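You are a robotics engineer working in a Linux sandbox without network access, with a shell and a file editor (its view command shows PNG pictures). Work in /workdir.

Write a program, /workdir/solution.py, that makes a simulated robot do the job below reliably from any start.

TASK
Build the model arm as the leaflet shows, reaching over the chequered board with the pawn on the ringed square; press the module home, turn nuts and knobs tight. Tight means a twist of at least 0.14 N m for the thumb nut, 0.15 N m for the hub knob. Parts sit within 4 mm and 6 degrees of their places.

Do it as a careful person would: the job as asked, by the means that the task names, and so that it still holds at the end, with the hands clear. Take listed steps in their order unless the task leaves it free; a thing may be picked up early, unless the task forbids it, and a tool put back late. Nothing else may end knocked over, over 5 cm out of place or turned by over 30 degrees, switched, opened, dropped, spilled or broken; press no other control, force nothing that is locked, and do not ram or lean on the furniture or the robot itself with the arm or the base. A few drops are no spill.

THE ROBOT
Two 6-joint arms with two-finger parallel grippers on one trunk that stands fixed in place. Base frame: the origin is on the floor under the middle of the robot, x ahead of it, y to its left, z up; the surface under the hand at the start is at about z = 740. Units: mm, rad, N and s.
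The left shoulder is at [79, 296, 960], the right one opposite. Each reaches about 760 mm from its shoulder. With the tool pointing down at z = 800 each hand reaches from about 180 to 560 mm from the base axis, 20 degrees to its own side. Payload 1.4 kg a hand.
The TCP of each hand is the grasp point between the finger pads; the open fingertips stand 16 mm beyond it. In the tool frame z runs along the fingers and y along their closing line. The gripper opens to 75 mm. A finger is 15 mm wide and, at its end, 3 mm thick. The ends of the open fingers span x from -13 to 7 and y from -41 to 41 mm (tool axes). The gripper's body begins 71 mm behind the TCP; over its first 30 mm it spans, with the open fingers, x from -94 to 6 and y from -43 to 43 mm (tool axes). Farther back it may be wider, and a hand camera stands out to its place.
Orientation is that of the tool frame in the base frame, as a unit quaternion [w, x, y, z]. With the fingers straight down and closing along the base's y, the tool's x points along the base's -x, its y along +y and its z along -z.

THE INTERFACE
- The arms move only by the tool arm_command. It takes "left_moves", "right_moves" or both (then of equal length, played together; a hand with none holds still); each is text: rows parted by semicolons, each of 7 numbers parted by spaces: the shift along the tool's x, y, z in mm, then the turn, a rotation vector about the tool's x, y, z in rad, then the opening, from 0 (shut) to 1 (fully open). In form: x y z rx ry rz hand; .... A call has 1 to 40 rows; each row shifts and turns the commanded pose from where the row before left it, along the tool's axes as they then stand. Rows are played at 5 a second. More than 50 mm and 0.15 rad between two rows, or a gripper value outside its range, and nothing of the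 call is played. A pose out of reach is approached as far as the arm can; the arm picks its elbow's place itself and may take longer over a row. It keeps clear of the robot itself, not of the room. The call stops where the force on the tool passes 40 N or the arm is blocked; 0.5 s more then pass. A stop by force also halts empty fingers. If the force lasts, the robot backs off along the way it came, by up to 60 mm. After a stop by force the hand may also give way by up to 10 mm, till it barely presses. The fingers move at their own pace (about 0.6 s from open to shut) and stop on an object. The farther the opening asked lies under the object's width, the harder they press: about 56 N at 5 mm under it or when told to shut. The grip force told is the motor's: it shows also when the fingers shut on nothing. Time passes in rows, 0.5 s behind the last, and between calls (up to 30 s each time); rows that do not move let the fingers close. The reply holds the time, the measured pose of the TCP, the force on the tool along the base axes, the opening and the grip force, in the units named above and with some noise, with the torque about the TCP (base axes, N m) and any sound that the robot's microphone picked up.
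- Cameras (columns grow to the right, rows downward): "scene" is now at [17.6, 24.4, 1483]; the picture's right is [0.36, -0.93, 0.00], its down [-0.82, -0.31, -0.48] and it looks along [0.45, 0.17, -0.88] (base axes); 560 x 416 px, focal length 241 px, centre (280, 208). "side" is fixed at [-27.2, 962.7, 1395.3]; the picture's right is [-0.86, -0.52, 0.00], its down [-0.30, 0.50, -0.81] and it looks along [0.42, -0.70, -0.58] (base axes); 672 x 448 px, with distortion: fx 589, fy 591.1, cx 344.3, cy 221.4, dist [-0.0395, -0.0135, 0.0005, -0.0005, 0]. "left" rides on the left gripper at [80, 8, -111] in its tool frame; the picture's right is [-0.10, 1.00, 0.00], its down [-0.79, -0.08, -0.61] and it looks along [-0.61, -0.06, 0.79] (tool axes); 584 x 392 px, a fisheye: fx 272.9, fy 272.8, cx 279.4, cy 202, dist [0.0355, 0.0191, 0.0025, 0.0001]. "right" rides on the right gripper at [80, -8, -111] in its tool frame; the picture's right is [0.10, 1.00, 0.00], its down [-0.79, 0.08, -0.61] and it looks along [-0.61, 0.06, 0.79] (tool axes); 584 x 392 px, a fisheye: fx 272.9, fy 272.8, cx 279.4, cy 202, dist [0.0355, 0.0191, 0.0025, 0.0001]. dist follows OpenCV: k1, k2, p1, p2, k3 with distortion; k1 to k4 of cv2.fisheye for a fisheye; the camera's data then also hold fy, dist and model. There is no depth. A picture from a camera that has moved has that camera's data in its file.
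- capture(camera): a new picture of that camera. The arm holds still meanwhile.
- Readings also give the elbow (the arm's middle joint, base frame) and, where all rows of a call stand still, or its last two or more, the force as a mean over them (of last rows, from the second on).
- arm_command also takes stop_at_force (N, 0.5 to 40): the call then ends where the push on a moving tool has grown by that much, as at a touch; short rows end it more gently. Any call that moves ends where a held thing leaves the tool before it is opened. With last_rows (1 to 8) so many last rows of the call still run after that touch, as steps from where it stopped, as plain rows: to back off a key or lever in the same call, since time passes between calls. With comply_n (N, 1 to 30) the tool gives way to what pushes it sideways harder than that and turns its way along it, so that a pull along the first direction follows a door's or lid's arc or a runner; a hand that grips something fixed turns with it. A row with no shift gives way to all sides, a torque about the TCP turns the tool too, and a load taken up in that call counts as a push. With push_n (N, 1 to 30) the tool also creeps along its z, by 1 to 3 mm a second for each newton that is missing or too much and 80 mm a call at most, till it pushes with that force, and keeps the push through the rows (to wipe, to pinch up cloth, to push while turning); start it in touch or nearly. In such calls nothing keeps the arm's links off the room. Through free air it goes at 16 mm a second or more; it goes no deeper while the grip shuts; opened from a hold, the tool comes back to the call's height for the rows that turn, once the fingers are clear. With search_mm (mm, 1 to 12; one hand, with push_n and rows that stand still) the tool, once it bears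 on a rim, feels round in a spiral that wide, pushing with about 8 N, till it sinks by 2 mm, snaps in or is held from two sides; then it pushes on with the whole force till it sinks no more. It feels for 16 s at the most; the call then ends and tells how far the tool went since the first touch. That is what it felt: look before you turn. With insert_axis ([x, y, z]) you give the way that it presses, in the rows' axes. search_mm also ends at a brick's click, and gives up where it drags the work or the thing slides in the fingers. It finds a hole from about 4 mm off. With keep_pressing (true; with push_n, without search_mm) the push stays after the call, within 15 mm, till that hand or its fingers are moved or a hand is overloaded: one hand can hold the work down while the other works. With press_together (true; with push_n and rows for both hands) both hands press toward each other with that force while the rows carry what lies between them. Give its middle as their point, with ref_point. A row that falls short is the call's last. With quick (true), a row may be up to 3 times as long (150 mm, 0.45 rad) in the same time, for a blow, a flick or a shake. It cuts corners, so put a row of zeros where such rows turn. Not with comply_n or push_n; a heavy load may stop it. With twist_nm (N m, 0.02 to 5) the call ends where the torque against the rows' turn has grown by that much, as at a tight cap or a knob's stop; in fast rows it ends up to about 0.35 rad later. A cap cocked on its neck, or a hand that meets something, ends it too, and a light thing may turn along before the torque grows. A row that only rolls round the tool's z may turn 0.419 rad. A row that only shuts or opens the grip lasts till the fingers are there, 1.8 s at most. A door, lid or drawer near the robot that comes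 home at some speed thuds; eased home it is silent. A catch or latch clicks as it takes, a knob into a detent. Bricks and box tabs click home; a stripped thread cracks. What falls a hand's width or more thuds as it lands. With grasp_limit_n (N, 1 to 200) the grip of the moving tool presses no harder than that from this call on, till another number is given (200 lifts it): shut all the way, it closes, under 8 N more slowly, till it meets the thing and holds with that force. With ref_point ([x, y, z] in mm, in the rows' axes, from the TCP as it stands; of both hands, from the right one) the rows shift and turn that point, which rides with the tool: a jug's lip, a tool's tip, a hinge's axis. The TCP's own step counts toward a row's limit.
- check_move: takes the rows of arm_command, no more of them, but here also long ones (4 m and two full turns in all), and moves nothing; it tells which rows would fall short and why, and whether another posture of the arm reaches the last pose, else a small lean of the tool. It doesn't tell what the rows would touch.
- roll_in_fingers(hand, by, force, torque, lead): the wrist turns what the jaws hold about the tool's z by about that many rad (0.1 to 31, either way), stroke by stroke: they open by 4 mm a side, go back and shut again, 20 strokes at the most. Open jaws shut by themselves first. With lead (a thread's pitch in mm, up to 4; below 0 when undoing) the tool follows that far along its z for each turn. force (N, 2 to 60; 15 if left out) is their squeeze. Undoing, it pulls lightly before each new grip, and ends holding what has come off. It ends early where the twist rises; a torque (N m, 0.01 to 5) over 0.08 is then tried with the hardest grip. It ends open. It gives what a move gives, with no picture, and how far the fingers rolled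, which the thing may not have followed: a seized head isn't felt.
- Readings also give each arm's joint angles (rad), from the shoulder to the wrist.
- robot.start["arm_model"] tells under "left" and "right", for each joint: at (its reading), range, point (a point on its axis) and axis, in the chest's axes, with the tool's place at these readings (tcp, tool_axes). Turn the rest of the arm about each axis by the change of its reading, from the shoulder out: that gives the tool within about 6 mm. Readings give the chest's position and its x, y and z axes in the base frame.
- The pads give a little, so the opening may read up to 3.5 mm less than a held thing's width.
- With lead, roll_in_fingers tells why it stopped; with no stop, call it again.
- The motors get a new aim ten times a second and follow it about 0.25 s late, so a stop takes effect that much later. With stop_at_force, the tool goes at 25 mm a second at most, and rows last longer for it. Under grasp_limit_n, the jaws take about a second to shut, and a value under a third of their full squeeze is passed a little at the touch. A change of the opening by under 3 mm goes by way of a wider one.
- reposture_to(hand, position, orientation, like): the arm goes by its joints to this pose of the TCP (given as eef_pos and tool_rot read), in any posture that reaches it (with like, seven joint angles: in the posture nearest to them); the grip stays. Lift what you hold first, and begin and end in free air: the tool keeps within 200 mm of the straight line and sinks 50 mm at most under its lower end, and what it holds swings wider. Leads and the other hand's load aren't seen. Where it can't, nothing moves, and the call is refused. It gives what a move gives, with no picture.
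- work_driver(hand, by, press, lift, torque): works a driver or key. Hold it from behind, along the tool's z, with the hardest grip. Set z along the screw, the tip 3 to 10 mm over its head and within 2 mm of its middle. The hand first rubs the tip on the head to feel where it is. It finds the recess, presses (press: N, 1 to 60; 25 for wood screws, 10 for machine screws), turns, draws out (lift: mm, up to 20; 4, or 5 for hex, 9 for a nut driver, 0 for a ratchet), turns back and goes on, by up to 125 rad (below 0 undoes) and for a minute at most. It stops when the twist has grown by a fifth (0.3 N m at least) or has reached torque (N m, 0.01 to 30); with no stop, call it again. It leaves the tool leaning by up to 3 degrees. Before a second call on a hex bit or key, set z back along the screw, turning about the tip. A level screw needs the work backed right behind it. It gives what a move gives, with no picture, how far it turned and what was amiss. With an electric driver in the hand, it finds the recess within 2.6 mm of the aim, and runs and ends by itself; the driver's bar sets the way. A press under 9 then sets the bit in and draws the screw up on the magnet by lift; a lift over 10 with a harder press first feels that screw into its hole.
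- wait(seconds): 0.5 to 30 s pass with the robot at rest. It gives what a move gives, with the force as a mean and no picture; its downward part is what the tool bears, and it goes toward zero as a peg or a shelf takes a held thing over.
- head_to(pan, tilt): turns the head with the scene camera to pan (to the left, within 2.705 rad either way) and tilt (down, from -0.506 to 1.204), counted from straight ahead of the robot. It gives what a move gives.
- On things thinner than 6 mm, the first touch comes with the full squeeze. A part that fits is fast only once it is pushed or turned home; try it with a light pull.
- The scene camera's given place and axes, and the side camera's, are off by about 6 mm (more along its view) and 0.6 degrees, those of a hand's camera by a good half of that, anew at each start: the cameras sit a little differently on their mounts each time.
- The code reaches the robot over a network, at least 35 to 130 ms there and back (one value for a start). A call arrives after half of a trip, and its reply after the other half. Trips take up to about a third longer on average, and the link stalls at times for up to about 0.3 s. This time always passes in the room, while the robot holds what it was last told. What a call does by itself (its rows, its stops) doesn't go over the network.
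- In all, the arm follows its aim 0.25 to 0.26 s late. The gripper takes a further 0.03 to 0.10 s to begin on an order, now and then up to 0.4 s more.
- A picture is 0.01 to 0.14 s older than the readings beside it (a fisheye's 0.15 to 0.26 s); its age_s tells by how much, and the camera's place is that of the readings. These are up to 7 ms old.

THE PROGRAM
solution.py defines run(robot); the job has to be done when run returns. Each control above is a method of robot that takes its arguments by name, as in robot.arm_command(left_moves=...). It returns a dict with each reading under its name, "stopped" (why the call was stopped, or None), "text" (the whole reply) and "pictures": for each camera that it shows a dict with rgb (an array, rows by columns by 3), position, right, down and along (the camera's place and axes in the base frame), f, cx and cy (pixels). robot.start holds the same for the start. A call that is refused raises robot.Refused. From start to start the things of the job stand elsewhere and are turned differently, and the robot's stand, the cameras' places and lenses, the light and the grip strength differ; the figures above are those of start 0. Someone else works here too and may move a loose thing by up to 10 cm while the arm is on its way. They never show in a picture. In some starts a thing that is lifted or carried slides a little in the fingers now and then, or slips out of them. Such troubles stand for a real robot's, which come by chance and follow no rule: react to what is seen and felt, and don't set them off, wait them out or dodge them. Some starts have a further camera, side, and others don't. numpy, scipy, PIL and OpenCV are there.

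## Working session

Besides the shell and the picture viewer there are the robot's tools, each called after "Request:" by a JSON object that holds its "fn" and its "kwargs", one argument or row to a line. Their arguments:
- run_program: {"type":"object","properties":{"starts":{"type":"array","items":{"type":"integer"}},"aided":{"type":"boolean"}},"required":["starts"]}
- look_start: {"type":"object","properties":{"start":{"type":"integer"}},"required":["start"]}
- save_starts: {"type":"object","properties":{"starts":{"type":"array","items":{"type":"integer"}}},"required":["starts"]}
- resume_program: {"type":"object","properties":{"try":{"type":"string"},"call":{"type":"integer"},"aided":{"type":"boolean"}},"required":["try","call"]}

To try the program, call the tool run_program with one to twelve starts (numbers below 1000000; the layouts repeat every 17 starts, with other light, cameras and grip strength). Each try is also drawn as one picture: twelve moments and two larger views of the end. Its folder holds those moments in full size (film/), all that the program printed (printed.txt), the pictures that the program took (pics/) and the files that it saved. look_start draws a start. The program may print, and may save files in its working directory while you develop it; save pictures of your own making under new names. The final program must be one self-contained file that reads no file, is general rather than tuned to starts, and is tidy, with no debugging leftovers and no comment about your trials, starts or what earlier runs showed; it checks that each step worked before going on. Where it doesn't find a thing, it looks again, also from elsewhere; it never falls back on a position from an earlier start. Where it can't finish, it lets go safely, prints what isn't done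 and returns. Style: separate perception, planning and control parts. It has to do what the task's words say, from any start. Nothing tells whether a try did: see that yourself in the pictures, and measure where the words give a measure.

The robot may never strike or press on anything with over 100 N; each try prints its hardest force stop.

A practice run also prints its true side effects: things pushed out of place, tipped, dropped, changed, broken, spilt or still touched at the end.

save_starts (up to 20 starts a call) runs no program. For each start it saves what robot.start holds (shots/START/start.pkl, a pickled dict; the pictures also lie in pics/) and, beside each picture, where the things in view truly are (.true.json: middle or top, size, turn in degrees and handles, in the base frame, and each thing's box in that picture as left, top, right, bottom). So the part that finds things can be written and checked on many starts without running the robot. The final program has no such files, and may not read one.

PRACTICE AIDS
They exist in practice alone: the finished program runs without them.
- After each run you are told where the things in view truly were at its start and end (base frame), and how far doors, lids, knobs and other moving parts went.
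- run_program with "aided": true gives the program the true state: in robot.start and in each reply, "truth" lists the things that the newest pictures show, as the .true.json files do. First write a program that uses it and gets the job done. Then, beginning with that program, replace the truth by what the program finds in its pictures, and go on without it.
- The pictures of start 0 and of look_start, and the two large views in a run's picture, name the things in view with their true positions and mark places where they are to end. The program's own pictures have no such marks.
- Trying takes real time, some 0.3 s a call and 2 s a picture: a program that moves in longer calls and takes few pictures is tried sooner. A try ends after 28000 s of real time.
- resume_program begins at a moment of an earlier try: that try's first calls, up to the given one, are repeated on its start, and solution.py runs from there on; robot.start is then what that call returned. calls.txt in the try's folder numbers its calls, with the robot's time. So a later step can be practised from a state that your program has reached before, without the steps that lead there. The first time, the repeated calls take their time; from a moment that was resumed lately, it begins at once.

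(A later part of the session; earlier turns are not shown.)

Request:
{"fn": "run_program", "kwargs": {
  "starts": [139,140,141,142,143,144,145,150,151,152,158,167],
  "aided": true
}}

```text
start 139: the program ran to its end; ended at 1470 s after 808 calls; force stops 0; side effects: none; picture: runs/030_start139/film.png
truly, at the start (base frame, mm): chequered baseboard middle [425.0, 174.0, 777.0], turned -91.0 degrees; model pawn middle [310.0, -27.0, 752.0], turned -160.0 degrees; driver board middle [291.0, 436.0, 748.0], turned 92.0 degrees; battery pack middle [243.0, 235.0, 749.0], turned -14.0 degrees; shoulder servo middle [497.0, 494.0, 776.0], turned -59.0 degrees; clamp bar middle [401.0, 397.0, 743.0], turned -99.0 degrees; servo horn middle [657.0, 527.0, 748.0], turned 170.0 degrees; upper arm middle [416.0, 555.0, 763.0], turned 0.0 degrees; counterweight middle [261.0, 89.0, 747.0], turned -55.0 degrees; counterweight middle [613.0, -166.0, 747.0], turned -147.0 degrees; elbow servo middle [585.0, -276.0, 776.0], turned 120.0 degrees; servo horn middle [559.0, 42.0, 748.0], turned -104.0 degrees; forearm middle [349.0, -140.0, 749.0], turned 68.0 degrees; finger servo middle [276.0, -170.0, 758.0], turned 34.0 degrees; model gripper middle [580.0, -63.0, 799.0], turned -113.0 degrees; push rod middle [572.0, 174.0, 743.0], turned -82.0 degrees
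truly, at the end (base frame, mm): chequered baseboard middle [425.0, 174.0, 777.0], turned -91.0 degrees; model pawn middle [387.0, 136.0, 772.0], turned 111.0 degrees; driver board middle [374.0, 285.0, 773.0], turned -91.0 degrees; battery pack middle [381.0, 217.0, 769.0], turned 89.0 degrees; shoulder servo middle [474.0, 273.0, 796.0], turned -92.0 degrees; clamp bar middle [474.0, 263.0, 799.0], turned -93.0 degrees; servo horn middle [474.0, 264.0, 811.0], turned 178.0 degrees; upper arm middle [474.0, 229.0, 836.0], turned -90.0 degrees; counterweight middle [474.0, 321.0, 833.0], turned 172.0 degrees; counterweight middle [474.0, 322.0, 848.0], turned -103.0 degrees; elbow servo middle [473.0, 143.0, 857.0], turned -90.0 degrees; servo horn middle [473.0, 133.0, 872.0], turned -90.0 degrees; forearm middle [454.0, 134.0, 882.0], turned 178.0 degrees; finger servo middle [517.0, 132.0, 902.0], turned 179.0 degrees; model gripper middle [388.0, 136.0, 865.0], turned -2.0 degrees; push rod middle [453.0, 134.0, 912.0], turned 178.0 degrees
0:144 1:25 2:28 3:35 4:30 5:30 6:146 7:190 8:31 9:32 10:152 11:33 12:30 13:82 14:53 15:37 16:193 17:51 18:42 19:51

start 140: the program ran to its end; ended at 1730 s after 884 calls; force stops 0; side effects: none; picture: runs/030_start140/film.png
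truly, at the start (base frame, mm): chequered baseboard middle [477.0, 163.0, 777.0], turned -91.0 degrees; model pawn middle [460.0, -191.0, 752.0], turned 63.0 degrees; driver board middle [312.0, 399.0, 748.0], turned -161.0 degrees; battery pack middle [277.0, 22.0, 749.0], turned 114.0 degrees; shoulder servo middle [251.0, 302.0, 776.0], turned -53.0 degrees; clamp bar middle [557.0, 571.0, 743.0], turned 8.0 degrees; servo horn middle [388.0, 380.0, 748.0], turned 141.0 degrees; upper arm middle [338.0, 573.0, 763.0], turned -2.0 degrees; counterweight middle [266.0, -113.0, 747.0], turned 38.0 degrees; counterweight middle [494.0, -118.0, 747.0], turned 173.0 degrees; elbow servo middle [333.0, -71.0, 776.0], turned -68.0 degrees; servo horn middle [433.0, -72.0, 748.0], turned 174.0 degrees; forearm middle [335.0, -230.0, 749.0], turned 3.0 degrees; finger servo middle [386.0, -107.0, 758.0], turned -63.0 degrees; model gripper middle [514.0, -53.0, 799.0], turned -93.0 degrees; push rod middle [479.0, 456.0, 743.0], turned -173.0 degrees
truly, at the end (base frame, mm): chequered baseboard middle [478.0, 164.0, 777.0], turned -92.0 degrees; model pawn middle [439.0, 127.0, 772.0], turned 108.0 degrees; driver board middle [428.0, 276.0, 773.0], turned -92.0 degrees; battery pack middle [434.0, 207.0, 769.0], turned 88.0 degrees; shoulder servo middle [526.0, 133.0, 857.0], turned -90.0 degrees; clamp bar middle [527.0, 253.0, 799.0], turned 87.0 degrees; servo horn middle [527.0, 253.0, 811.0], turned -3.0 degrees; upper arm middle [527.0, 219.0, 836.0], turned -90.0 degrees; counterweight middle [528.0, 311.0, 833.0], turned -67.0 degrees; counterweight middle [529.0, 311.0, 848.0], turned -175.0 degrees; elbow servo middle [528.0, 263.0, 796.0], turned -92.0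 degrees; servo horn middle [525.0, 123.0, 872.0], turned -92.0 degrees; forearm middle [506.0, 123.0, 882.0], turned 179.0 degrees; finger servo middle [569.0, 122.0, 902.0], turned 0.0 degrees; model gripper middle [441.0, 124.0, 865.0], turned 179.0 degrees; push rod middle [504.0, 123.0, 911.0], turned 179.0 degrees
Setback with the elbow servo: the part is not where it was.
0:87 1:36 2:27 3:43 4:40 5:35 6:171 7:188 8:48 9:36 10:170 11:41 12:32 13:208 14:40 15:73 16:280 17:43 18:28 19:49

start 141: the program ran to its end; ended at 1360 s after 714 calls; force stops 0; side effects: none; picture: runs/030_start141/film.png
truly, at the start (base frame, mm): chequered baseboard middle [551.0, 35.0, 777.0], turned -91.0 degrees; model pawn middle [383.0, 258.0, 752.0], turned -83.0 degrees; driver board middle [377.0, 424.0, 748.0], turned 7.0 degrees; battery pack middle [446.0, 316.0, 749.0], turned 28.0 degrees; shoulder servo middle [391.0, 157.0, 776.0], turned -34.0 degrees; clamp bar middle [447.0, 519.0, 743.0], turned 114.0 degrees; servo horn middle [373.0, 22.0, 748.0], turned -154.0 degrees; upper arm middle [580.0, 416.0, 763.0], turned -173.0 degrees; counterweight middle [395.0, -37.0, 747.0], turned -68.0 degrees; counterweight middle [396.0, -264.0, 747.0], turned -18.0 degrees; elbow servo middle [491.0, -254.0, 776.0], turned -139.0 degrees; servo horn middle [472.0, -163.0, 748.0], turned 148.0 degrees; forearm middle [447.0, -356.0, 749.0], turned -14.0 degrees; finger servo middle [484.0, -461.0, 758.0], turned -73.0 degrees; model gripper middle [583.0, -175.0, 799.0], turned -79.0 degrees; push rod middle [717.0, -6.0, 743.0], turned 99.0 degrees
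truly, at the end (base frame, mm): chequered baseboard middle [361.0, 405.0, 786.0], turned -48.0 degrees; model pawn middle [524.0, -66.0, 746.0], turned -5.0 degrees; driver board middle [250.0, 447.0, 768.0], turned -39.0 degrees; battery pack middle [306.0, 402.0, 775.0], turned 110.0 degrees; shoulder servo middle [326.0, 511.0, 799.0], turned -48.0 degrees; clamp bar middle [333.0, 503.0, 804.0], turned 131.0 degrees; servo horn middle [373.0, 22.0, 748.0], turned -154.0 degrees; upper arm middle [578.0, 431.0, 764.0], turned 174.0 degrees; counterweight middle [395.0, -37.0, 747.0], turned -68.0 degrees; counterweight middle [396.0, -264.0, 747.0], turned -18.0 degrees; elbow servo middle [491.0, -254.0, 776.0], turned -139.0 degrees; servo horn middle [472.0, -163.0, 748.0], turned 148.0 degrees; forearm middle [447.0, -356.0, 749.0], turned -14.0 degrees; finger servo middle [484.0, -461.0, 758.0], turned -73.0 degrees; model gripper middle [583.0, -175.0, 799.0], turned -79.0 degrees; push rod middle [320.0, 104.0, 743.0], turned 89.0 degrees
Setback with the push rod: the fingers have landed on something.
Setback with the second thumb nut: the fingers have missed the part.
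Setback with the second thumb nut: the fingers have missed the part.
Setback with the second thumb nut: the fingers have missed the part.
Setback with the second thumb nut: the fingers have missed the part.
Setback with the second thumb nut: the fingers have missed the part.
Setback with the second thumb nut: the fingers have missed the part.
Setback with the second thumb nut: the fingers have missed the part.
Setback with the second thumb nut: the fingers have missed the part.
Setback with the second thumb nut: the fingers have missed the part.
Setback with the second thumb nut: the fingers have missed the part.
0:538 1:31 2:28 3:38 4:30 5:32 6:474 7 FAIL the fingers have missed the part

start 142: the program ran to its end; ended at 1721 s after 971 calls; force stops 0; side effects: none; picture: runs/030_start142/film.png
truly, at the start (base frame, mm): chequered baseboard middle [437.0, 130.0, 777.0], turned -90.0 degrees; model pawn middle [439.0, -193.0, 752.0], turned 159.0 degrees; driver board middle [273.0, 341.0, 748.0], turned 93.0 degrees; battery pack middle [261.0, 173.0, 749.0], turned -76.0 degrees; shoulder servo middle [591.0, 233.0, 776.0], turned 54.0 degrees; clamp bar middle [346.0, 624.0, 743.0], turned 155.0 degrees; servo horn middle [457.0, 592.0, 748.0], turned -85.0 degrees; upper arm middle [442.0, 490.0, 763.0], turned -1.0 degrees; counterweight middle [351.0, -253.0, 747.0], turned 162.0 degrees; counterweight middle [250.0, 8.0, 747.0], turned 37.0 degrees; elbow servo middle [339.0, -155.0, 776.0], turned 164.0 degrees; servo horn middle [364.0, -68.0, 748.0], turned 29.0 degrees; forearm middle [555.0, -313.0, 749.0], turned 1.0 degrees; finger servo middle [278.0, -100.0, 758.0], turned 1.0 degrees; model gripper middle [454.0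, -87.0, 799.0], turned -108.0 degrees; push rod middle [579.0, 44.0, 743.0], turned -92.0 degrees
truly, at the end (base frame, mm): chequered baseboard middle [526.0, 102.0, 777.0], turned -27.0 degrees; model pawn middle [547.0, 47.0, 772.0], turned 157.0 degrees; driver board middle [404.0, 103.0, 773.0], turned -27.0 degrees; battery pack middle [469.0, 80.0, 769.0], turned -27.0 degrees; shoulder servo middle [458.0, 188.0, 796.0], turned -27.0 degrees; clamp bar middle [467.0, 183.0, 799.0], turned 152.0 degrees; servo horn middle [467.0, 184.0, 811.0], turned -118.0 degrees; upper arm middle [498.0, 169.0, 836.0], turned -26.0 degrees; counterweight middle [415.0, 209.0, 848.0], turned 138.0 degrees; counterweight middle [415.0, 209.0, 833.0], turned -46.0 degrees; elbow servo middle [575.0, 132.0, 857.0], turned -26.0 degrees; servo horn middle [584.0, 127.0, 872.0], turned -28.0 degrees; forearm middle [576.0, 110.0, 882.0], turned -116.0 degrees; finger servo middle [603.0, 167.0, 902.0], turned 65.0 degrees; model gripper middle [547.0, 51.0, 865.0], turned -116.0 degrees; push rod middle [575.0, 109.0, 912.0], turned -116.0 degrees
Setback with the first thumb nut: the fingers have missed the part.
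Setback with the first thumb nut: the baseboard is not where it was.
Setback with the second counterweight: stopped in row 9 (right hand): the held thing left the tool; the commanded pose is now the measured one.
Setback with the model gripper: the part is not where it was.
0:79 1:37 2:30 3:38 4:34 5:43 6:204 7:158 8:39 9:33 10:164 11:35 12:92 13:35 14:35 15:84 16:324 17:83 18:27 19:94

start 143: the program ran to its end; ended at 1608 s after 860 calls; force stops 0; side effects: none; picture: runs/030_start143/film.png
truly, at the start (base frame, mm): chequered baseboard middle [463.0, 55.0, 777.0], turned -87.0 degrees; model pawn middle [464.0, -185.0, 752.0], turned 76.0 degrees; driver board middle [262.0, 331.0, 748.0], turned -98.0 degrees; battery pack middle [288.0, 163.0, 749.0], turned 90.0 degrees; shoulder servo middle [233.0, 227.0, 776.0], turned 32.0 degrees; clamp bar middle [471.0, 332.0, 743.0], turned -54.0 degrees; servo horn middle [360.0, 267.0, 748.0], turned 9.0 degrees; upper arm middle [396.0, 442.0, 763.0], turned -167.0 degrees; counterweight middle [274.0, -133.0, 747.0], turned -171.0 degrees; counterweight middle [246.0, -233.0, 747.0], turned 122.0 degrees; elbow servo middle [402.0, -176.0, 776.0], turned -42.0 degrees; servo horn middle [312.0, -311.0, 748.0], turned -10.0 degrees; forearm middle [432.0, -354.0, 749.0], turned -3.0 degrees; finger servo middle [559.0, -248.0, 758.0], turned 158.0 degrees; model gripper middle [548.0, -184.0, 799.0], turned -87.0 degrees; push rod middle [616.0, -95.0, 743.0], turned -89.0 degrees
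truly, at the end (base frame, mm): chequered baseboard middle [463.0, 56.0, 777.0], turned -87.0 degrees; model pawn middle [429.0, 15.0, 772.0], turned -28.0 degrees; driver board middle [404.0, 163.0, 773.0], turned -87.0 degrees; battery pack middle [416.0, 96.0, 769.0], turned 93.0 degrees; shoulder servo middle [505.0, 158.0, 796.0], turned -87.0 degrees; clamp bar middle [506.0, 148.0, 799.0], turned -88.0 degrees; servo horn middle [506.0, 148.0, 811.0], turned 2.0 degrees; upper arm middle [507.0, 114.0, 836.0], turned -87.0 degrees; counterweight middle [503.0, 207.0, 833.0], turned -151.0 degrees; counterweight middle [503.0, 206.0, 848.0], turned 35.0 degrees; elbow servo middle [510.0, 29.0, 857.0], turned -87.0 degrees; servo horn middle [510.0, 19.0, 872.0], turned 92.0 degrees; forearm middle [491.0, 17.0, 882.0], turned -176.0 degrees; finger servo middle [555.0, 22.0, 901.0], turned -176.0 degrees; model gripper middle [426.0, 13.0, 865.0], turned -176.0 degrees; push rod middle [490.0, 17.0, 912.0], turned 4.0 degrees
0:138 1:36 2:28 3:39 4:33 5:36 6:155 7:191 8:31 9:31 10:159 11:36 12:70 13:32 14:44 15:76 16:290 17:62 18:30 19:37

start 144: the program ran to its end; ended at 1845 s after 1033 calls; force stops 0; side effects: none; picture: runs/030_start144/film.png
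truly, at the start (base frame, mm): chequered baseboard middle [511.0, -12.0, 777.0], turned -91.0 degrees; model pawn middle [308.0, -176.0, 752.0], turned -82.0 degrees; driver board middle [364.0, 327.0, 748.0], turned 137.0 degrees; battery pack middle [314.0, -53.0, 749.0], turned 32.0 degrees; shoulder servo middle [312.0, 241.0, 776.0], turned 73.0 degrees; clamp bar middle [301.0, 103.0, 743.0], turned -133.0 degrees; servo horn middle [512.0, 309.0, 748.0], turned -148.0 degrees; upper arm middle [523.0, 471.0, 763.0], turned 67.0 degrees; counterweight middle [483.0, -312.0, 747.0], turned 61.0 degrees; counterweight middle [371.0, -212.0, 747.0], turned -166.0 degrees; elbow servo middle [499.0, -220.0, 776.0], turned -105.0 degrees; servo horn middle [392.0, -277.0, 748.0], turned -89.0 degrees; forearm middle [376.0, -448.0, 749.0], turned 165.0 degrees; finger servo middle [428.0, -232.0, 758.0], turned 87.0 degrees; model gripper middle [627.0, -250.0, 799.0], turned -98.0 degrees; push rod middle [655.0, 68.0, 743.0], turned 86.0 degrees
truly, at the end (base frame, mm): chequered baseboard middle [512.0, -11.0, 777.0], turned -91.0 degrees; model pawn middle [474.0, -51.0, 772.0], turned -158.0 degrees; driver board middle [461.0, 99.0, 773.0], turned -91.0 degrees; battery pack middle [468.0, 32.0, 769.0], turned 89.0 degrees; shoulder servo middle [561.0, 88.0, 796.0], turned -91.0 degrees; clamp bar middle [561.0, 78.0, 799.0], turned -92.0 degrees; servo horn middle [561.0, 78.0, 811.0], turned 176.0 degrees; upper arm middle [560.0, 44.0, 836.0], turned -91.0 degrees; counterweight middle [562.0, 136.0, 848.0], turned -76.0 degrees; counterweight middle [562.0, 136.0, 833.0], turned 58.0 degrees; elbow servo middle [558.0, -42.0, 857.0], turned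 -91.0 degrees; servo horn middle [557.0, -52.0, 872.0], turned -93.0 degrees; forearm middle [538.0, -52.0, 882.0], turned 179.0 degrees; finger servo middle [602.0, -52.0, 902.0], turned -1.0 degrees; model gripper middle [473.0, -51.0, 865.0], turned -1.0 degrees; push rod middle [537.0, -52.0, 912.0], turned -1.0 degrees
Setback with the second counterweight: stopped in row 9 (right hand): the held thing left the tool; the commanded pose is now the measured one.
0:78 1:37 2:28 3:38 4:34 5:34 6:358 7:176 8:28 9:38 10:251 11:76 12:100 13:44 14:34 15:33 16:309 17:40 18:26 19:31

start 145: the program ran to its end; ended at 1814 s after 936 calls; force stops 0; side effects: none; picture: runs/030_start145/film.png
truly, at the start (base frame, mm): chequered baseboard middle [493.0, 36.0, 777.0], turned -88.0 degrees; model pawn middle [359.0, 155.0, 752.0], turned -117.0 degrees; driver board middle [311.0, 282.0, 748.0], turned 113.0 degrees; battery pack middle [306.0, 125.0, 749.0], turned 10.0 degrees; shoulder servo middle [391.0, 240.0, 776.0], turned 65.0 degrees; clamp bar middle [539.0, 297.0, 743.0], turned 137.0 degrees; servo horn middle [647.0, 172.0, 748.0], turned 93.0 degrees; upper arm middle [528.0, 449.0, 763.0], turned -2.0 degrees; counterweight middle [335.0, -117.0, 747.0], turned 159.0 degrees; counterweight middle [386.0, -335.0, 747.0], turned -90.0 degrees; elbow servo middle [462.0, -255.0, 776.0], turned 77.0 degrees; servo horn middle [324.0, 49.0, 748.0], turned 90.0 degrees; forearm middle [428.0, -473.0, 749.0], turned -92.0 degrees; finger servo middle [677.0, -228.0, 758.0], turned -101.0 degrees; model gripper middle [555.0, -208.0, 799.0], turned -78.0 degrees; push rod middle [628.0, 5.0, 743.0], turned -98.0 degrees
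truly, at the end (base frame, mm): chequered baseboard middle [493.0, 37.0, 777.0], turned -88.0 degrees; model pawn middle [459.0, -7.0, 772.0], turned -73.0 degrees; driver board middle [436.0, 145.0, 773.0], turned -88.0 degrees; battery pack middle [447.0, 77.0, 769.0], turned 92.0 degrees; shoulder servo middle [537.0, 138.0, 796.0], turned -89.0 degrees; clamp bar middle [538.0, 128.0, 799.0], turned 91.0 degrees; servo horn middle [537.0, 128.0, 811.0], turned 180.0 degrees; upper arm middle [538.0, 94.0, 836.0], turned -87.0 degrees; counterweight middle [535.0, 186.0, 833.0], turned -113.0 degrees; counterweight middle [535.0, 186.0, 848.0], turned 0.0 degrees; elbow servo middle [541.0, 8.0, 857.0], turned -87.0 degrees; servo horn middle [542.0, -2.0, 872.0], turned 1.0 degrees; forearm middle [523.0, -3.0, 882.0], turned -177.0 degrees; finger servo middle [586.0, 0.0, 902.0], turned 3.0 degrees; model gripper middle [457.0, -7.0, 865.0], turned 3.0 degrees; push rod middle [522.0, -4.0, 912.0], turned -177.0 degrees
0:123 1:31 2:38 3:35 4:31 5:31 6:276 7:189 8:41 9:34 10:229 11:33 12:64 13:49 14:37 15:51 16:323 17:47 18:34 19:63

start 150: the program ran to its end; ended at 1959 s after 1033 calls; force stops 0; side effects: none; picture: runs/030_start150/film.png
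truly, at the start (base frame, mm): chequered baseboard middle [537.0, 180.0, 777.0], turned -90.0 degrees; model pawn middle [474.0, -87.0, 752.0], turned -179.0 degrees; driver board middle [357.0, 360.0, 748.0], turned -84.0 degrees; battery pack middle [389.0, 253.0, 749.0], turned 15.0 degrees; shoulder servo middle [623.0, 591.0, 776.0], turned -98.0 degrees; clamp bar middle [723.0, 458.0, 743.0], turned -178.0 degrees; servo horn middle [506.0, 401.0, 748.0], turned -13.0 degrees; upper arm middle [483.0, 575.0, 763.0], turned 1.0 degrees; counterweight middle [410.0, -48.0, 747.0], turned -65.0 degrees; counterweight middle [392.0, 129.0, 747.0], turned 22.0 degrees; elbow servo middle [398.0, 19.0, 776.0], turned -150.0 degrees; servo horn middle [358.0, -239.0, 748.0], turned 18.0 degrees; forearm middle [432.0, -213.0, 749.0], turned 83.0 degrees; finger servo middle [324.0, 58.0, 758.0], turned 63.0 degrees; model gripper middle [642.0, -71.0, 799.0], turned -57.0 degrees; push rod middle [667.0, 111.0, 743.0], turned -94.0 degrees
truly, at the end (base frame, mm): chequered baseboard middle [536.0, 181.0, 777.0], turned -89.0 degrees; model pawn middle [500.0, 140.0, 772.0], turned -30.0 degrees; driver board middle [482.0, 291.0, 773.0], turned -89.0 degrees; battery pack middle [491.0, 223.0, 769.0], turned -90.0 degrees; shoulder servo middle [582.0, 282.0, 796.0], turned -90.0 degrees; clamp bar middle [583.0, 272.0, 799.0], turned -91.0 degrees; servo horn middle [582.0, 272.0, 811.0], turned -91.0 degrees; upper arm middle [583.0, 238.0, 836.0], turned -88.0 degrees; counterweight middle [580.0, 329.0, 848.0], turned 14.0 degrees; counterweight middle [580.0, 330.0, 833.0], turned 145.0 degrees; elbow servo middle [586.0, 152.0, 856.0], turned -88.0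 degrees; servo horn middle [586.0, 142.0, 872.0], turned 90.0 degrees; forearm middle [567.0, 141.0, 882.0], turned -179.0 degrees; finger servo middle [632.0, 142.0, 900.0], turned -179.0 degrees; model gripper middle [502.0, 140.0, 867.0], turned 1.0 degrees; push rod middle [567.0, 141.0, 912.0], turned 1.0 degrees
Setback with the clamp bar: the part has moved.
Setback with the upper arm: the fingers have landed on something.
0:269 1:33 2:28 3:42 4:32 5:35 6:271 7:183 8:34 9:31 10:253 11:31 12:30 13:37 14:80 15:76 16:316 17:43 18:51 19:30

start 151: the program ran to its end; ended at 1710 s after 902 calls; force stops 0; side effects: none; picture: runs/030_start151/film.png
truly, at the start (base frame, mm): chequered baseboard middle [481.0, 17.0, 777.0], turned -85.0 degrees; model pawn middle [342.0, -42.0, 752.0], turned 25.0 degrees; driver board middle [344.0, 300.0, 748.0], turned -74.0 degrees; battery pack middle [335.0, -170.0, 749.0], turned 166.0 degrees; shoulder servo middle [536.0, 313.0, 776.0], turned -163.0 degrees; clamp bar middle [672.0, 363.0, 743.0], turned 113.0 degrees; servo horn middle [554.0, 471.0, 748.0], turned -83.0 degrees; upper arm middle [396.0, 392.0, 763.0], turned 178.0 degrees; counterweight middle [470.0, -179.0, 747.0], turned 178.0 degrees; counterweight middle [588.0, -300.0, 747.0], turned -144.0 degrees; elbow servo middle [388.0, -229.0, 776.0], turned 83.0 degrees; servo horn middle [319.0, -261.0, 748.0], turned 31.0 degrees; forearm middle [487.0, -307.0, 749.0], turned 113.0 degrees; finger servo middle [572.0, -444.0, 758.0], turned 4.0 degrees; model gripper middle [591.0, -217.0, 799.0], turned -116.0 degrees; push rod middle [640.0, 29.0, 743.0], turned -112.0 degrees
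truly, at the end (base frame, mm): chequered baseboard middle [481.0, 18.0, 777.0], turned -85.0 degrees; model pawn middle [447.0, -23.0, 772.0], turned 87.0 degrees; driver board middle [419.0, 123.0, 773.0], turned -86.0 degrees; battery pack middle [433.0, 56.0, 769.0], turned 95.0 degrees; shoulder servo middle [520.0, 122.0, 796.0], turned -86.0 degrees; clamp bar middle [522.0, 112.0, 799.0], turned 93.0 degrees; servo horn middle [521.0, 112.0, 811.0], turned -177.0 degrees; upper arm middle [524.0, 78.0, 836.0], turned -85.0 degrees; counterweight middle [516.0, 170.0, 833.0], turned -87.0 degrees; counterweight middle [516.0, 170.0, 848.0], turned -151.0 degrees; elbow servo middle [531.0, -7.0, 857.0], turned -85.0 degrees; servo horn middle [532.0, -17.0, 872.0], turned 4.0 degrees; forearm middle [513.0, -19.0, 882.0], turned -174.0 degrees; finger servo middle [576.0, -12.0, 902.0], turned 6.0 degrees; model gripper middle [448.0, -27.0, 865.0], turned -174.0 degrees; push rod middle [512.0, -20.0, 912.0], turned -174.0 degrees
0:130 1:43 2:39 3:36 4:33 5:36 6:236 7:195 8:40 9:37 10:167 11:33 12:73 13:44 14:35 15:29 16:339 17:51 18:31 19:26

start 152: the program ran to its end; ended at 1488 s after 810 calls; force stops 0; side effects: none; picture: runs/030_start152/film.png
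truly, at the start (base frame, mm): chequered baseboard middle [449.0, 141.0, 777.0], turned -94.0 degrees; model pawn middle [471.0, -50.0, 752.0], turned -20.0 degrees; driver board middle [368.0, 591.0, 748.0], turned -69.0 degrees; battery pack middle [390.0, -119.0, 749.0], turned -174.0 degrees; shoulder servo middle [234.0, 286.0, 776.0], turned 80.0 degrees; clamp bar middle [552.0, 367.0, 743.0], turned 110.0 degrees; servo horn middle [292.0, 323.0, 748.0], turned 73.0 degrees; upper arm middle [512.0, 436.0, 763.0], turned -3.0 degrees; counterweight middle [272.0, 14.0, 747.0], turned 142.0 degrees; counterweight middle [247.0, 105.0, 747.0], turned -114.0 degrees; elbow servo middle [297.0, -120.0, 776.0], turned -10.0 degrees; servo horn middle [445.0, -207.0, 748.0], turned 64.0 degrees; forearm middle [496.0, -339.0, 749.0], turned 92.0 degrees; finger servo middle [505.0, -196.0, 758.0], turned 130.0 degrees; model gripper middle [503.0, -119.0, 799.0], turned -98.0 degrees; push rod middle [584.0, 44.0, 743.0], turned 85.0 degrees
truly, at the end (base frame, mm): chequered baseboard middle [449.0, 143.0, 777.0], turned -94.0 degrees; model pawn middle [410.0, 106.0, 772.0], turned 28.0 degrees; driver board middle [404.0, 256.0, 773.0], turned -94.0 degrees; battery pack middle [407.0, 187.0, 769.0], turned -94.0 degrees; shoulder servo middle [503.0, 239.0, 796.0], turned -94.0 degrees; clamp bar middle [502.0, 229.0, 799.0], turned 85.0 degrees; servo horn middle [502.0, 229.0, 811.0], turned -5.0 degrees; upper arm middle [499.0, 195.0, 836.0], turned -95.0 degrees; counterweight middle [507.0, 288.0, 848.0], turned 46.0 degrees; counterweight middle [507.0, 287.0, 833.0], turned 95.0 degrees; elbow servo middle [491.0, 110.0, 857.0], turned -95.0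 degrees; servo horn middle [490.0, 100.0, 872.0], turned 85.0 degrees; forearm middle [471.0, 101.0, 882.0], turned 177.0 degrees; model gripper middle [405.0, 104.0, 865.0], turned -3.0 degrees; push rod middle [468.0, 101.0, 911.0], turned -3.0 degrees; radio module middle [403.0, 248.0, 777.0], turned 86.0 degrees
Setback with the push rod: the part is not where it was.
0:86 1:39 2:32 3:37 4:35 5:48 6:154 7:189 8:38 9:31 10:149 11:32 12:29 13:34 14:35 15:77 16:230 17:45 18:66 19:50

start 158: the program ran to its end; ended at 2678 s after 1273 calls; force stops 0; side effects: none; picture: runs/030_start158/film.png
truly, at the start (base frame, mm): chequered baseboard middle [551.0, 35.0, 777.0], turned -91.0 degrees; model pawn middle [383.0, 258.0, 752.0], turned -83.0 degrees; driver board middle [377.0, 424.0, 748.0], turned 7.0 degrees; battery pack middle [446.0, 316.0, 749.0], turned 28.0 degrees; shoulder servo middle [391.0, 157.0, 776.0], turned -34.0 degrees; clamp bar middle [447.0, 519.0, 743.0], turned 114.0 degrees; servo horn middle [373.0, 22.0, 748.0], turned -154.0 degrees; upper arm middle [580.0, 416.0, 763.0], turned -173.0 degrees; counterweight middle [395.0, -37.0, 747.0], turned -68.0 degrees; counterweight middle [396.0, -264.0, 747.0], turned -18.0 degrees; elbow servo middle [491.0, -254.0, 776.0], turned -139.0 degrees; servo horn middle [472.0, -163.0, 748.0], turned 148.0 degrees; forearm middle [447.0, -356.0, 749.0], turned -14.0 degrees; finger servo middle [484.0, -461.0, 758.0], turned -73.0 degrees; model gripper middle [583.0, -175.0, 799.0], turned -79.0 degrees; push rod middle [717.0, -6.0, 743.0], turned 99.0 degrees
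truly, at the end (base frame, mm): chequered baseboard middle [552.0, 36.0, 777.0], turned -91.0 degrees; model pawn middle [514.0, -4.0, 772.0], turned 8.0 degrees; driver board middle [502.0, 147.0, 773.0], turned -91.0 degrees; battery pack middle [508.0, 79.0, 769.0], turned 89.0 degrees; shoulder servo middle [601.0, 135.0, 796.0], turned -92.0 degrees; clamp bar middle [602.0, 124.0, 799.0], turned 88.0 degrees; servo horn middle [601.0, 125.0, 811.0], turned 177.0 degrees; upper arm middle [600.0, 90.0, 836.0], turned -91.0 degrees; counterweight middle [602.0, 183.0, 833.0], turned -70.0 degrees; counterweight middle [602.0, 182.0, 848.0], turned -34.0 degrees; elbow servo middle [598.0, 5.0, 857.0], turned -91.0 degrees; servo horn middle [598.0, -5.0, 872.0], turned 87.0 degrees; forearm middle [579.0, -5.0, 882.0], turned 179.0 degrees; finger servo middle [642.0, -6.0, 901.0], turned -1.0 degrees; model gripper middle [513.0, -4.0, 866.0], turned -1.0 degrees; push rod middle [576.0, -5.0, 912.0], turned -1.0 degrees
Setback with the push rod: the part is not where it was.
0:582 1:30 2:26 3:36 4:30 5:30 6:489 7:269 8:33 9:68 10:360 11:36 12:63 13:36 14:34 15:66 16:339 17:35 18:30 19:32

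start 167: the program ran to its end; ended at 1893 s after 1002 calls; force stops 0; side effects: none; picture: runs/030_start167/film.png
truly, at the start (base frame, mm): chequered baseboard middle [537.0, 180.0, 777.0], turned -90.0 degrees; model pawn middle [474.0, -87.0, 752.0], turned -179.0 degrees; driver board middle [357.0, 360.0, 748.0], turned -84.0 degrees; battery pack middle [389.0, 253.0, 749.0], turned 15.0 degrees; shoulder servo middle [623.0, 591.0, 776.0], turned -98.0 degrees; clamp bar middle [723.0, 458.0, 743.0], turned -178.0 degrees; servo horn middle [506.0, 401.0, 748.0], turned -13.0 degrees; upper arm middle [483.0, 575.0, 763.0], turned 1.0 degrees; counterweight middle [410.0, -48.0, 747.0], turned -65.0 degrees; counterweight middle [392.0, 129.0, 747.0], turned 22.0 degrees; elbow servo middle [398.0, 19.0, 776.0], turned -150.0 degrees; servo horn middle [358.0, -239.0, 748.0], turned 18.0 degrees; forearm middle [432.0, -213.0, 749.0], turned 83.0 degrees; finger servo middle [324.0, 58.0, 758.0], turned 63.0 degrees; model gripper middle [642.0, -71.0, 799.0], turned -57.0 degrees; push rod middle [667.0, 111.0, 743.0], turned -94.0 degrees
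truly, at the end (base frame, mm): chequered baseboard middle [536.0, 181.0, 777.0], turned -90.0 degrees; model pawn middle [501.0, 139.0, 772.0], turned -163.0 degrees; driver board middle [483.0, 290.0, 773.0], turned -90.0 degrees; battery pack middle [492.0, 223.0, 769.0], turned -90.0 degrees; shoulder servo middle [583.0, 281.0, 796.0], turned -90.0 degrees; clamp bar middle [584.0, 271.0, 799.0], turned -91.0 degrees; servo horn middle [583.0, 271.0, 811.0], turned 0.0 degrees; upper arm middle [584.0, 237.0, 836.0], turned -88.0 degrees; counterweight middle [581.0, 329.0, 848.0], turned 13.0 degrees; counterweight middle [581.0, 329.0, 833.0], turned 144.0 degrees; elbow servo middle [586.0, 151.0, 857.0], turned -88.0 degrees; servo horn middle [586.0, 141.0, 872.0], turned 90.0 degrees; forearm middle [567.0, 140.0, 882.0], turned -178.0 degrees; finger servo middle [631.0, 142.0, 902.0], turned -178.0 degrees; model gripper middle [502.0, 138.0, 865.0], turned 0.0 degrees; push rod middle [566.0, 140.0, 912.0], turned 1.0 degrees
0:262 1:27 2:24 3:41 4:32 5:33 6:276 7:184 8:42 9:30 10:231 11:31 12:28 13:35 14:73 15:84 16:300 17:48 18:29 19:30
```

```bash
cd /workdir; grep -n -B22 -A22 'SETBACK first thumb nut the fingers' runs/030_start142/log.txt | cut -c1-220
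```

```text
170-183 t315   descend [0.5 0.3 4.9 -0.1 0.1 -0.0] -0.31
171-184 t316   descend [0.2 0.9 0.4 -0.1 0.0 -0.0] 0.92
172-185 t317   shut 19.8 21
173-188 t322   see baseboard 0.71/0.71 n265 s1 [-0.2 0.1 -0.3 -0.0 -0.0 0.0] 
174-188 t322   see first thumb nut 0.78/0.79 n51 s4 [1.5 1.4 0.3 -0.7 0.9 0.0] 
175-189 t323   line [0.9 0.5 8.6 0.2 -0.2 -0.1] 0.02
176-190 t324   line [0.7 0.0 5.7 0.1 -0.4 0.2] -1.05
177-191 t326   line [-0.7 -0.1 1.5 0.1 0.2 0.2] 0.06
178-192 t327   feel r0.0 [0.8 0.2 3.3 0.1 0.1 0.2] 0.54 0.0 [0.0 0.0 0.0]
179-193 t328   feel r0.0 [0.2 -0.0 0.6 0.1 0.4 0.2] 2.01 0.0 [0.4 0.1 0.0]
180-196 t332  stroke left 200.0 0.0
181-198 t336   see baseboard 0.77/0.77 n670 s2 [0.8 -0.4 -0.2 -0.1 -0.1 -0.0] 
182-200 t338   descend [-0.2 0.0 8.4 -0.1 -0.1 0.2] 0.92
183-201 t339   descend [-0.4 0.4 2.4 -0.1 0.3 0.2] 0.2
184-202 t340   descend [0.9 -0.1 1.4 -0.1 0.0 0.1] 1.71
185-202 t340   settle [0.9 -0.1 1.4 -0.1 0.0 0.1]
186-203 t341   shut 20.5 21
187-204 t346   turned 20.5 [0.3 0.1 1.3 -0.3 0.2 0.3] 0.06
188-204 t346    truth board [437.0, 130.0, 777.0] -90.0 0
189-206 t350   settle [-34.1 -3.9 -8.3 0.5 6.7 -7.2]
190-207 t351   settle [-33.8 -2.5 -7.7 0.3 6.7 -4.9]
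191-209 t353   shut 33.5 21
192:209 t353 SETBACK first thumb nut the fingers have missed the part
193-212 t358  stroke left 200.0 0.0
194-214 t359   see baseboard 0.16/0.17 n691 s12 [2.9 -0.9 -0.3 -0.1 -0.2 0.1] 
195-216 t361   see baseboard 0.13/0.15 n706 s1 [0.8 -0.5 -0.0 -0.0 -0.0 0.0] 
196-217 t362 SETBACK first thumb nut the baseboard is not where it was
197-224 t376   see baseboard 0.87/0.87 n708 s0 [1.9 0.7 0.3 -0.0 -0.0 0.1] 
198-227 t388   see baseboard 0.83/0.83 n1046 s16 [1.4 -0.8 -3.3 -0.3 0.0 0.1] 
199-227 t388  stroke left 160.0 0.0
200-230 t400   see baseboard 0.72/0.72 n285 s1 [0.8 0.5 0.2 -0.1 -0.1 0.0] 
201-232 t402   descend [1.7 0.2 9.7 0.1 0.2 0.0] 1.28
202-233 t403   descend [-0.8 0.3 2.6 0.0 0.1 0.0] 1.23
203-234 t404   descend [-0.4 -0.1 0.0 0.0 0.0 -0.1] 1.25
204-234 t404   settle [-0.4 -0.1 0.0 0.0 0.0 -0.1]
205-235 t405   shut 20.1 21
206-236 t408   turned 20.1 [0.3 0.3 0.9 -0.2 0.2 1.0] 0.03
207-236 t408    truth board [526.0, 101.0, 777.0] -27.0 0
208-238 t412   settle [-2.2 5.1 -6.2 1.1 0.7 0.4]
209-239 t413   settle [-1.4 2.6 -3.4 0.7 0.5 0.2]
210-241 t415   shut 20.1 21
211-242 t417   turned 20.1 [-2.6 2.6 1.0 0.4 0.8 0.5] 0.09
212-242 t417    truth board [526.0, 101.0, 777.0] -27.0 0
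213-244 t421   settle [-0.2 -4.0 1.1 -0.7 -0.0 -0.6]
214-245 t422   settle [0.5 -1.5 0.8 -0.6 -0.0 -0.1]
```

```bash
cd /workdir; grep -n -m1 -B14 -A40 'SETBACK second thumb nut the fingers' runs/030_start141/log.txt | cut -c1-200; cat calls.py
```

```text
618-603 t1240   line [0.1 0.1 3.7 0.0 0.1 -0.4] 0.45
619-604 t1241   feel r0.0 [1.1 0.1 7.0 -0.1 -0.1 -0.1] 0.45 0.0 [0.0 0.0 0.0]
620-605 t1242   feel r0.0 [1.9 -1.0 2.9 -0.1 -0.5 -0.1] 2.46 0.8 [-0.4 -0.0 0.0]
621-606 t1243   feel r0.0 [3.3 -0.9 3.0 -0.2 -0.6 0.1] 1.96 0.0 [0.7 -0.5 0.0]
622-607 t1246   feel r1.5 [4.0 -0.8 3.3 -0.3 -0.5 0.2] 1.14 0.8 [2.0 -0.7 0.0]
623-608 t1248   feel r2.5 [4.3 -2.2 2.8 -0.1 -0.2 0.2] 2.08 1.22 [3.2 -0.9 0.0]
624-611 t1252  stroke left 110.0 32.0
625-613 t1254   see baseboard 0.77/0.77 n381 s1 [-0.7 -0.3 -0.1 -0.0 -0.0 -0.1] 
626-615 t1257   descend [0.4 0.4 9.9 0.1 -0.4 -0.1] 0.48
627-616 t1258   descend [0.1 -0.1 5.0 -0.3 -0.2 0.1] 0.98
628-617 t1259   descend [-0.7 0.4 -3.0 -0.1 0.4 0.3] -0.1
629-617 t1259   settle [-0.7 0.4 -3.0 -0.1 0.4 0.3]
630-618 t1260   settle [0.6 -0.2 -1.2 -0.2 0.2 0.2]
631-619 t1261   shut 4.1 21
632:619 t1261 SETBACK second thumb nut the fingers have missed the part
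633-622 t1264  stroke left 110.0 32.0
634-624 t1266   see baseboard 0.74/0.74 n389 s3 [-0.7 -0.4 -0.1 0.0 0.1 -0.2] 
635-626 t1268   descend [0.1 0.2 11.6 -0.2 -0.4 -0.2] -1.37
636-627 t1269   descend [0.7 0.1 4.2 0.1 0.0 -0.1] -0.3
637-628 t1270   descend [0.9 -0.1 2.5 -0.0 -0.1 -0.1] -0.03
638-629 t1271   descend [-0.3 0.1 -0.9 0.1 0.0 -0.1] 0.1
639-629 t1271   settle [-0.3 0.1 -0.9 0.1 0.0 -0.1]
640-630 t1272   shut 4.1 21
641-630 t1272 SETBACK second thumb nut the fingers have missed the part
642-633 t1275  stroke left 110.0 32.0
643-635 t1276   see baseboard 0.77/0.76 n403 s3 [0.5 -0.7 -0.0 -0.1 -0.1 -0.1] 
644-637 t1279   descend [1.4 -0.6 12.8 -0.2 -0.4 0.0] -0.45
645-638 t1280   descend [1.2 0.0 7.0 -0.1 -0.3 0.1] 0.08
646-639 t1281   descend [0.1 0.3 0.2 0.0 -0.0 0.0] 0.63
647-639 t1281   settle [0.1 0.3 0.2 0.0 -0.0 0.0]
648-640 t1282   shut 4.1 21
649-640 t1282 SETBACK second thumb nut the fingers have missed the part
650-643 t1285  stroke left 110.0 32.0
651-645 t1286   see baseboard 0.78/0.78 n390 s1 [0.3 0.1 -0.3 -0.0 -0.1 -0.0] 
652-647 t1289   descend [0.8 -0.8 11.3 -0.2 -0.5 -0.1] 0.76
653-648 t1290   descend [-0.8 0.4 2.5 0.2 0.3 -0.0] 0.71
654-649 t1291   descend [-0.3 0.1 -0.5 0.2 0.4 -0.0] 0.36
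655-649 t1291   settle [-0.3 0.1 -0.5 0.2 0.4 -0.0]
656-650 t1292   shut 4.1 21
657-650 t1292 SETBACK second thumb nut the fingers have missed the part
658-653 t1295  stroke left 110.0 32.0
659-655 t1296   see baseboard 0.77/0.77 n385 s1 [0.4 0.3 -0.3 -0.0 -0.1 -0.0] 
660-657 t1299   descend [1.2 -1.4 14.3 -0.3 -1.1 -0.0] -0.67
661-658 t1300   descend [-0.1 0.1 3.5 -0.0 0.1 0.0] -0.35
662-659 t1301   descend [0.4 -0.2 1.2 -0.0 0.1 -0.0] 0.3
663-659 t1301   settle [0.4 -0.2 1.2 -0.0 0.1 -0.0]
664-660 t1302   shut 4.1 21
665-660 t1302 SETBACK second thumb nut the fingers have missed the part
666-663 t1305  stroke left 110.0 32.0
667-665 t1307   see baseboard 0.78/0.78 n397 s1 [-0.2 0.2 0.3 0.0 0.0 -0.0] 
668-667 t1309   descend [1.7 -0.6 13.0 -0.3 -0.6 -0.0] 0.24
669-668 t1310   descend [0.7 -0.9 6.5 -0.2 -0.4 0.2] 0.29
670-669 t1311   descend [-0.1 -0.4 1.0 -0.1 -0.1 0.2] 0.46
671-669 t1311   settle [-0.1 -0.4 1.0 -0.1 -0.1 0.2]
672-670 t1312   shut 4.1 21
from dev import *
d='runs/'+sys.argv[1].replace(':','_start'); lo,hi=map(int,sys.argv[2].split('-'))
S,R=record(d); K={k:Kinematics(S['arm_model'][k],make_pose(S['chest position'])) for k in SIDES}
for c in R:
    if lo<=c['n']<=hi and c['name']=='arm_command':
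        for s in SIDES:
            if s+'_moves' in c['kw']:
                r=c['reply']; rows=np.array([x.split() for x in c['kw'][s+'_moves'].split(';')],float); M=np.eye(4)
                for x in rows: M=M@make_pose(x[:3],rotation(x[3:6]))
                q=np.array(r[s+'_joint angles'])[MOVING_JOINTS]; A=K[s].forward(q)[:3,:3]
                print(c['n'],s[0],'t%.1f'%r['t'],len(rows),'d',(A@M[:3,:3].T@M[:3,3]).round(1),'at',np.array(r[s+'_eef_pos']),q.round(2),'F',np.array(r[s+'_force']),'w',r[s+'_gripper_width'],(r['stopped'] or '')[:30])
```

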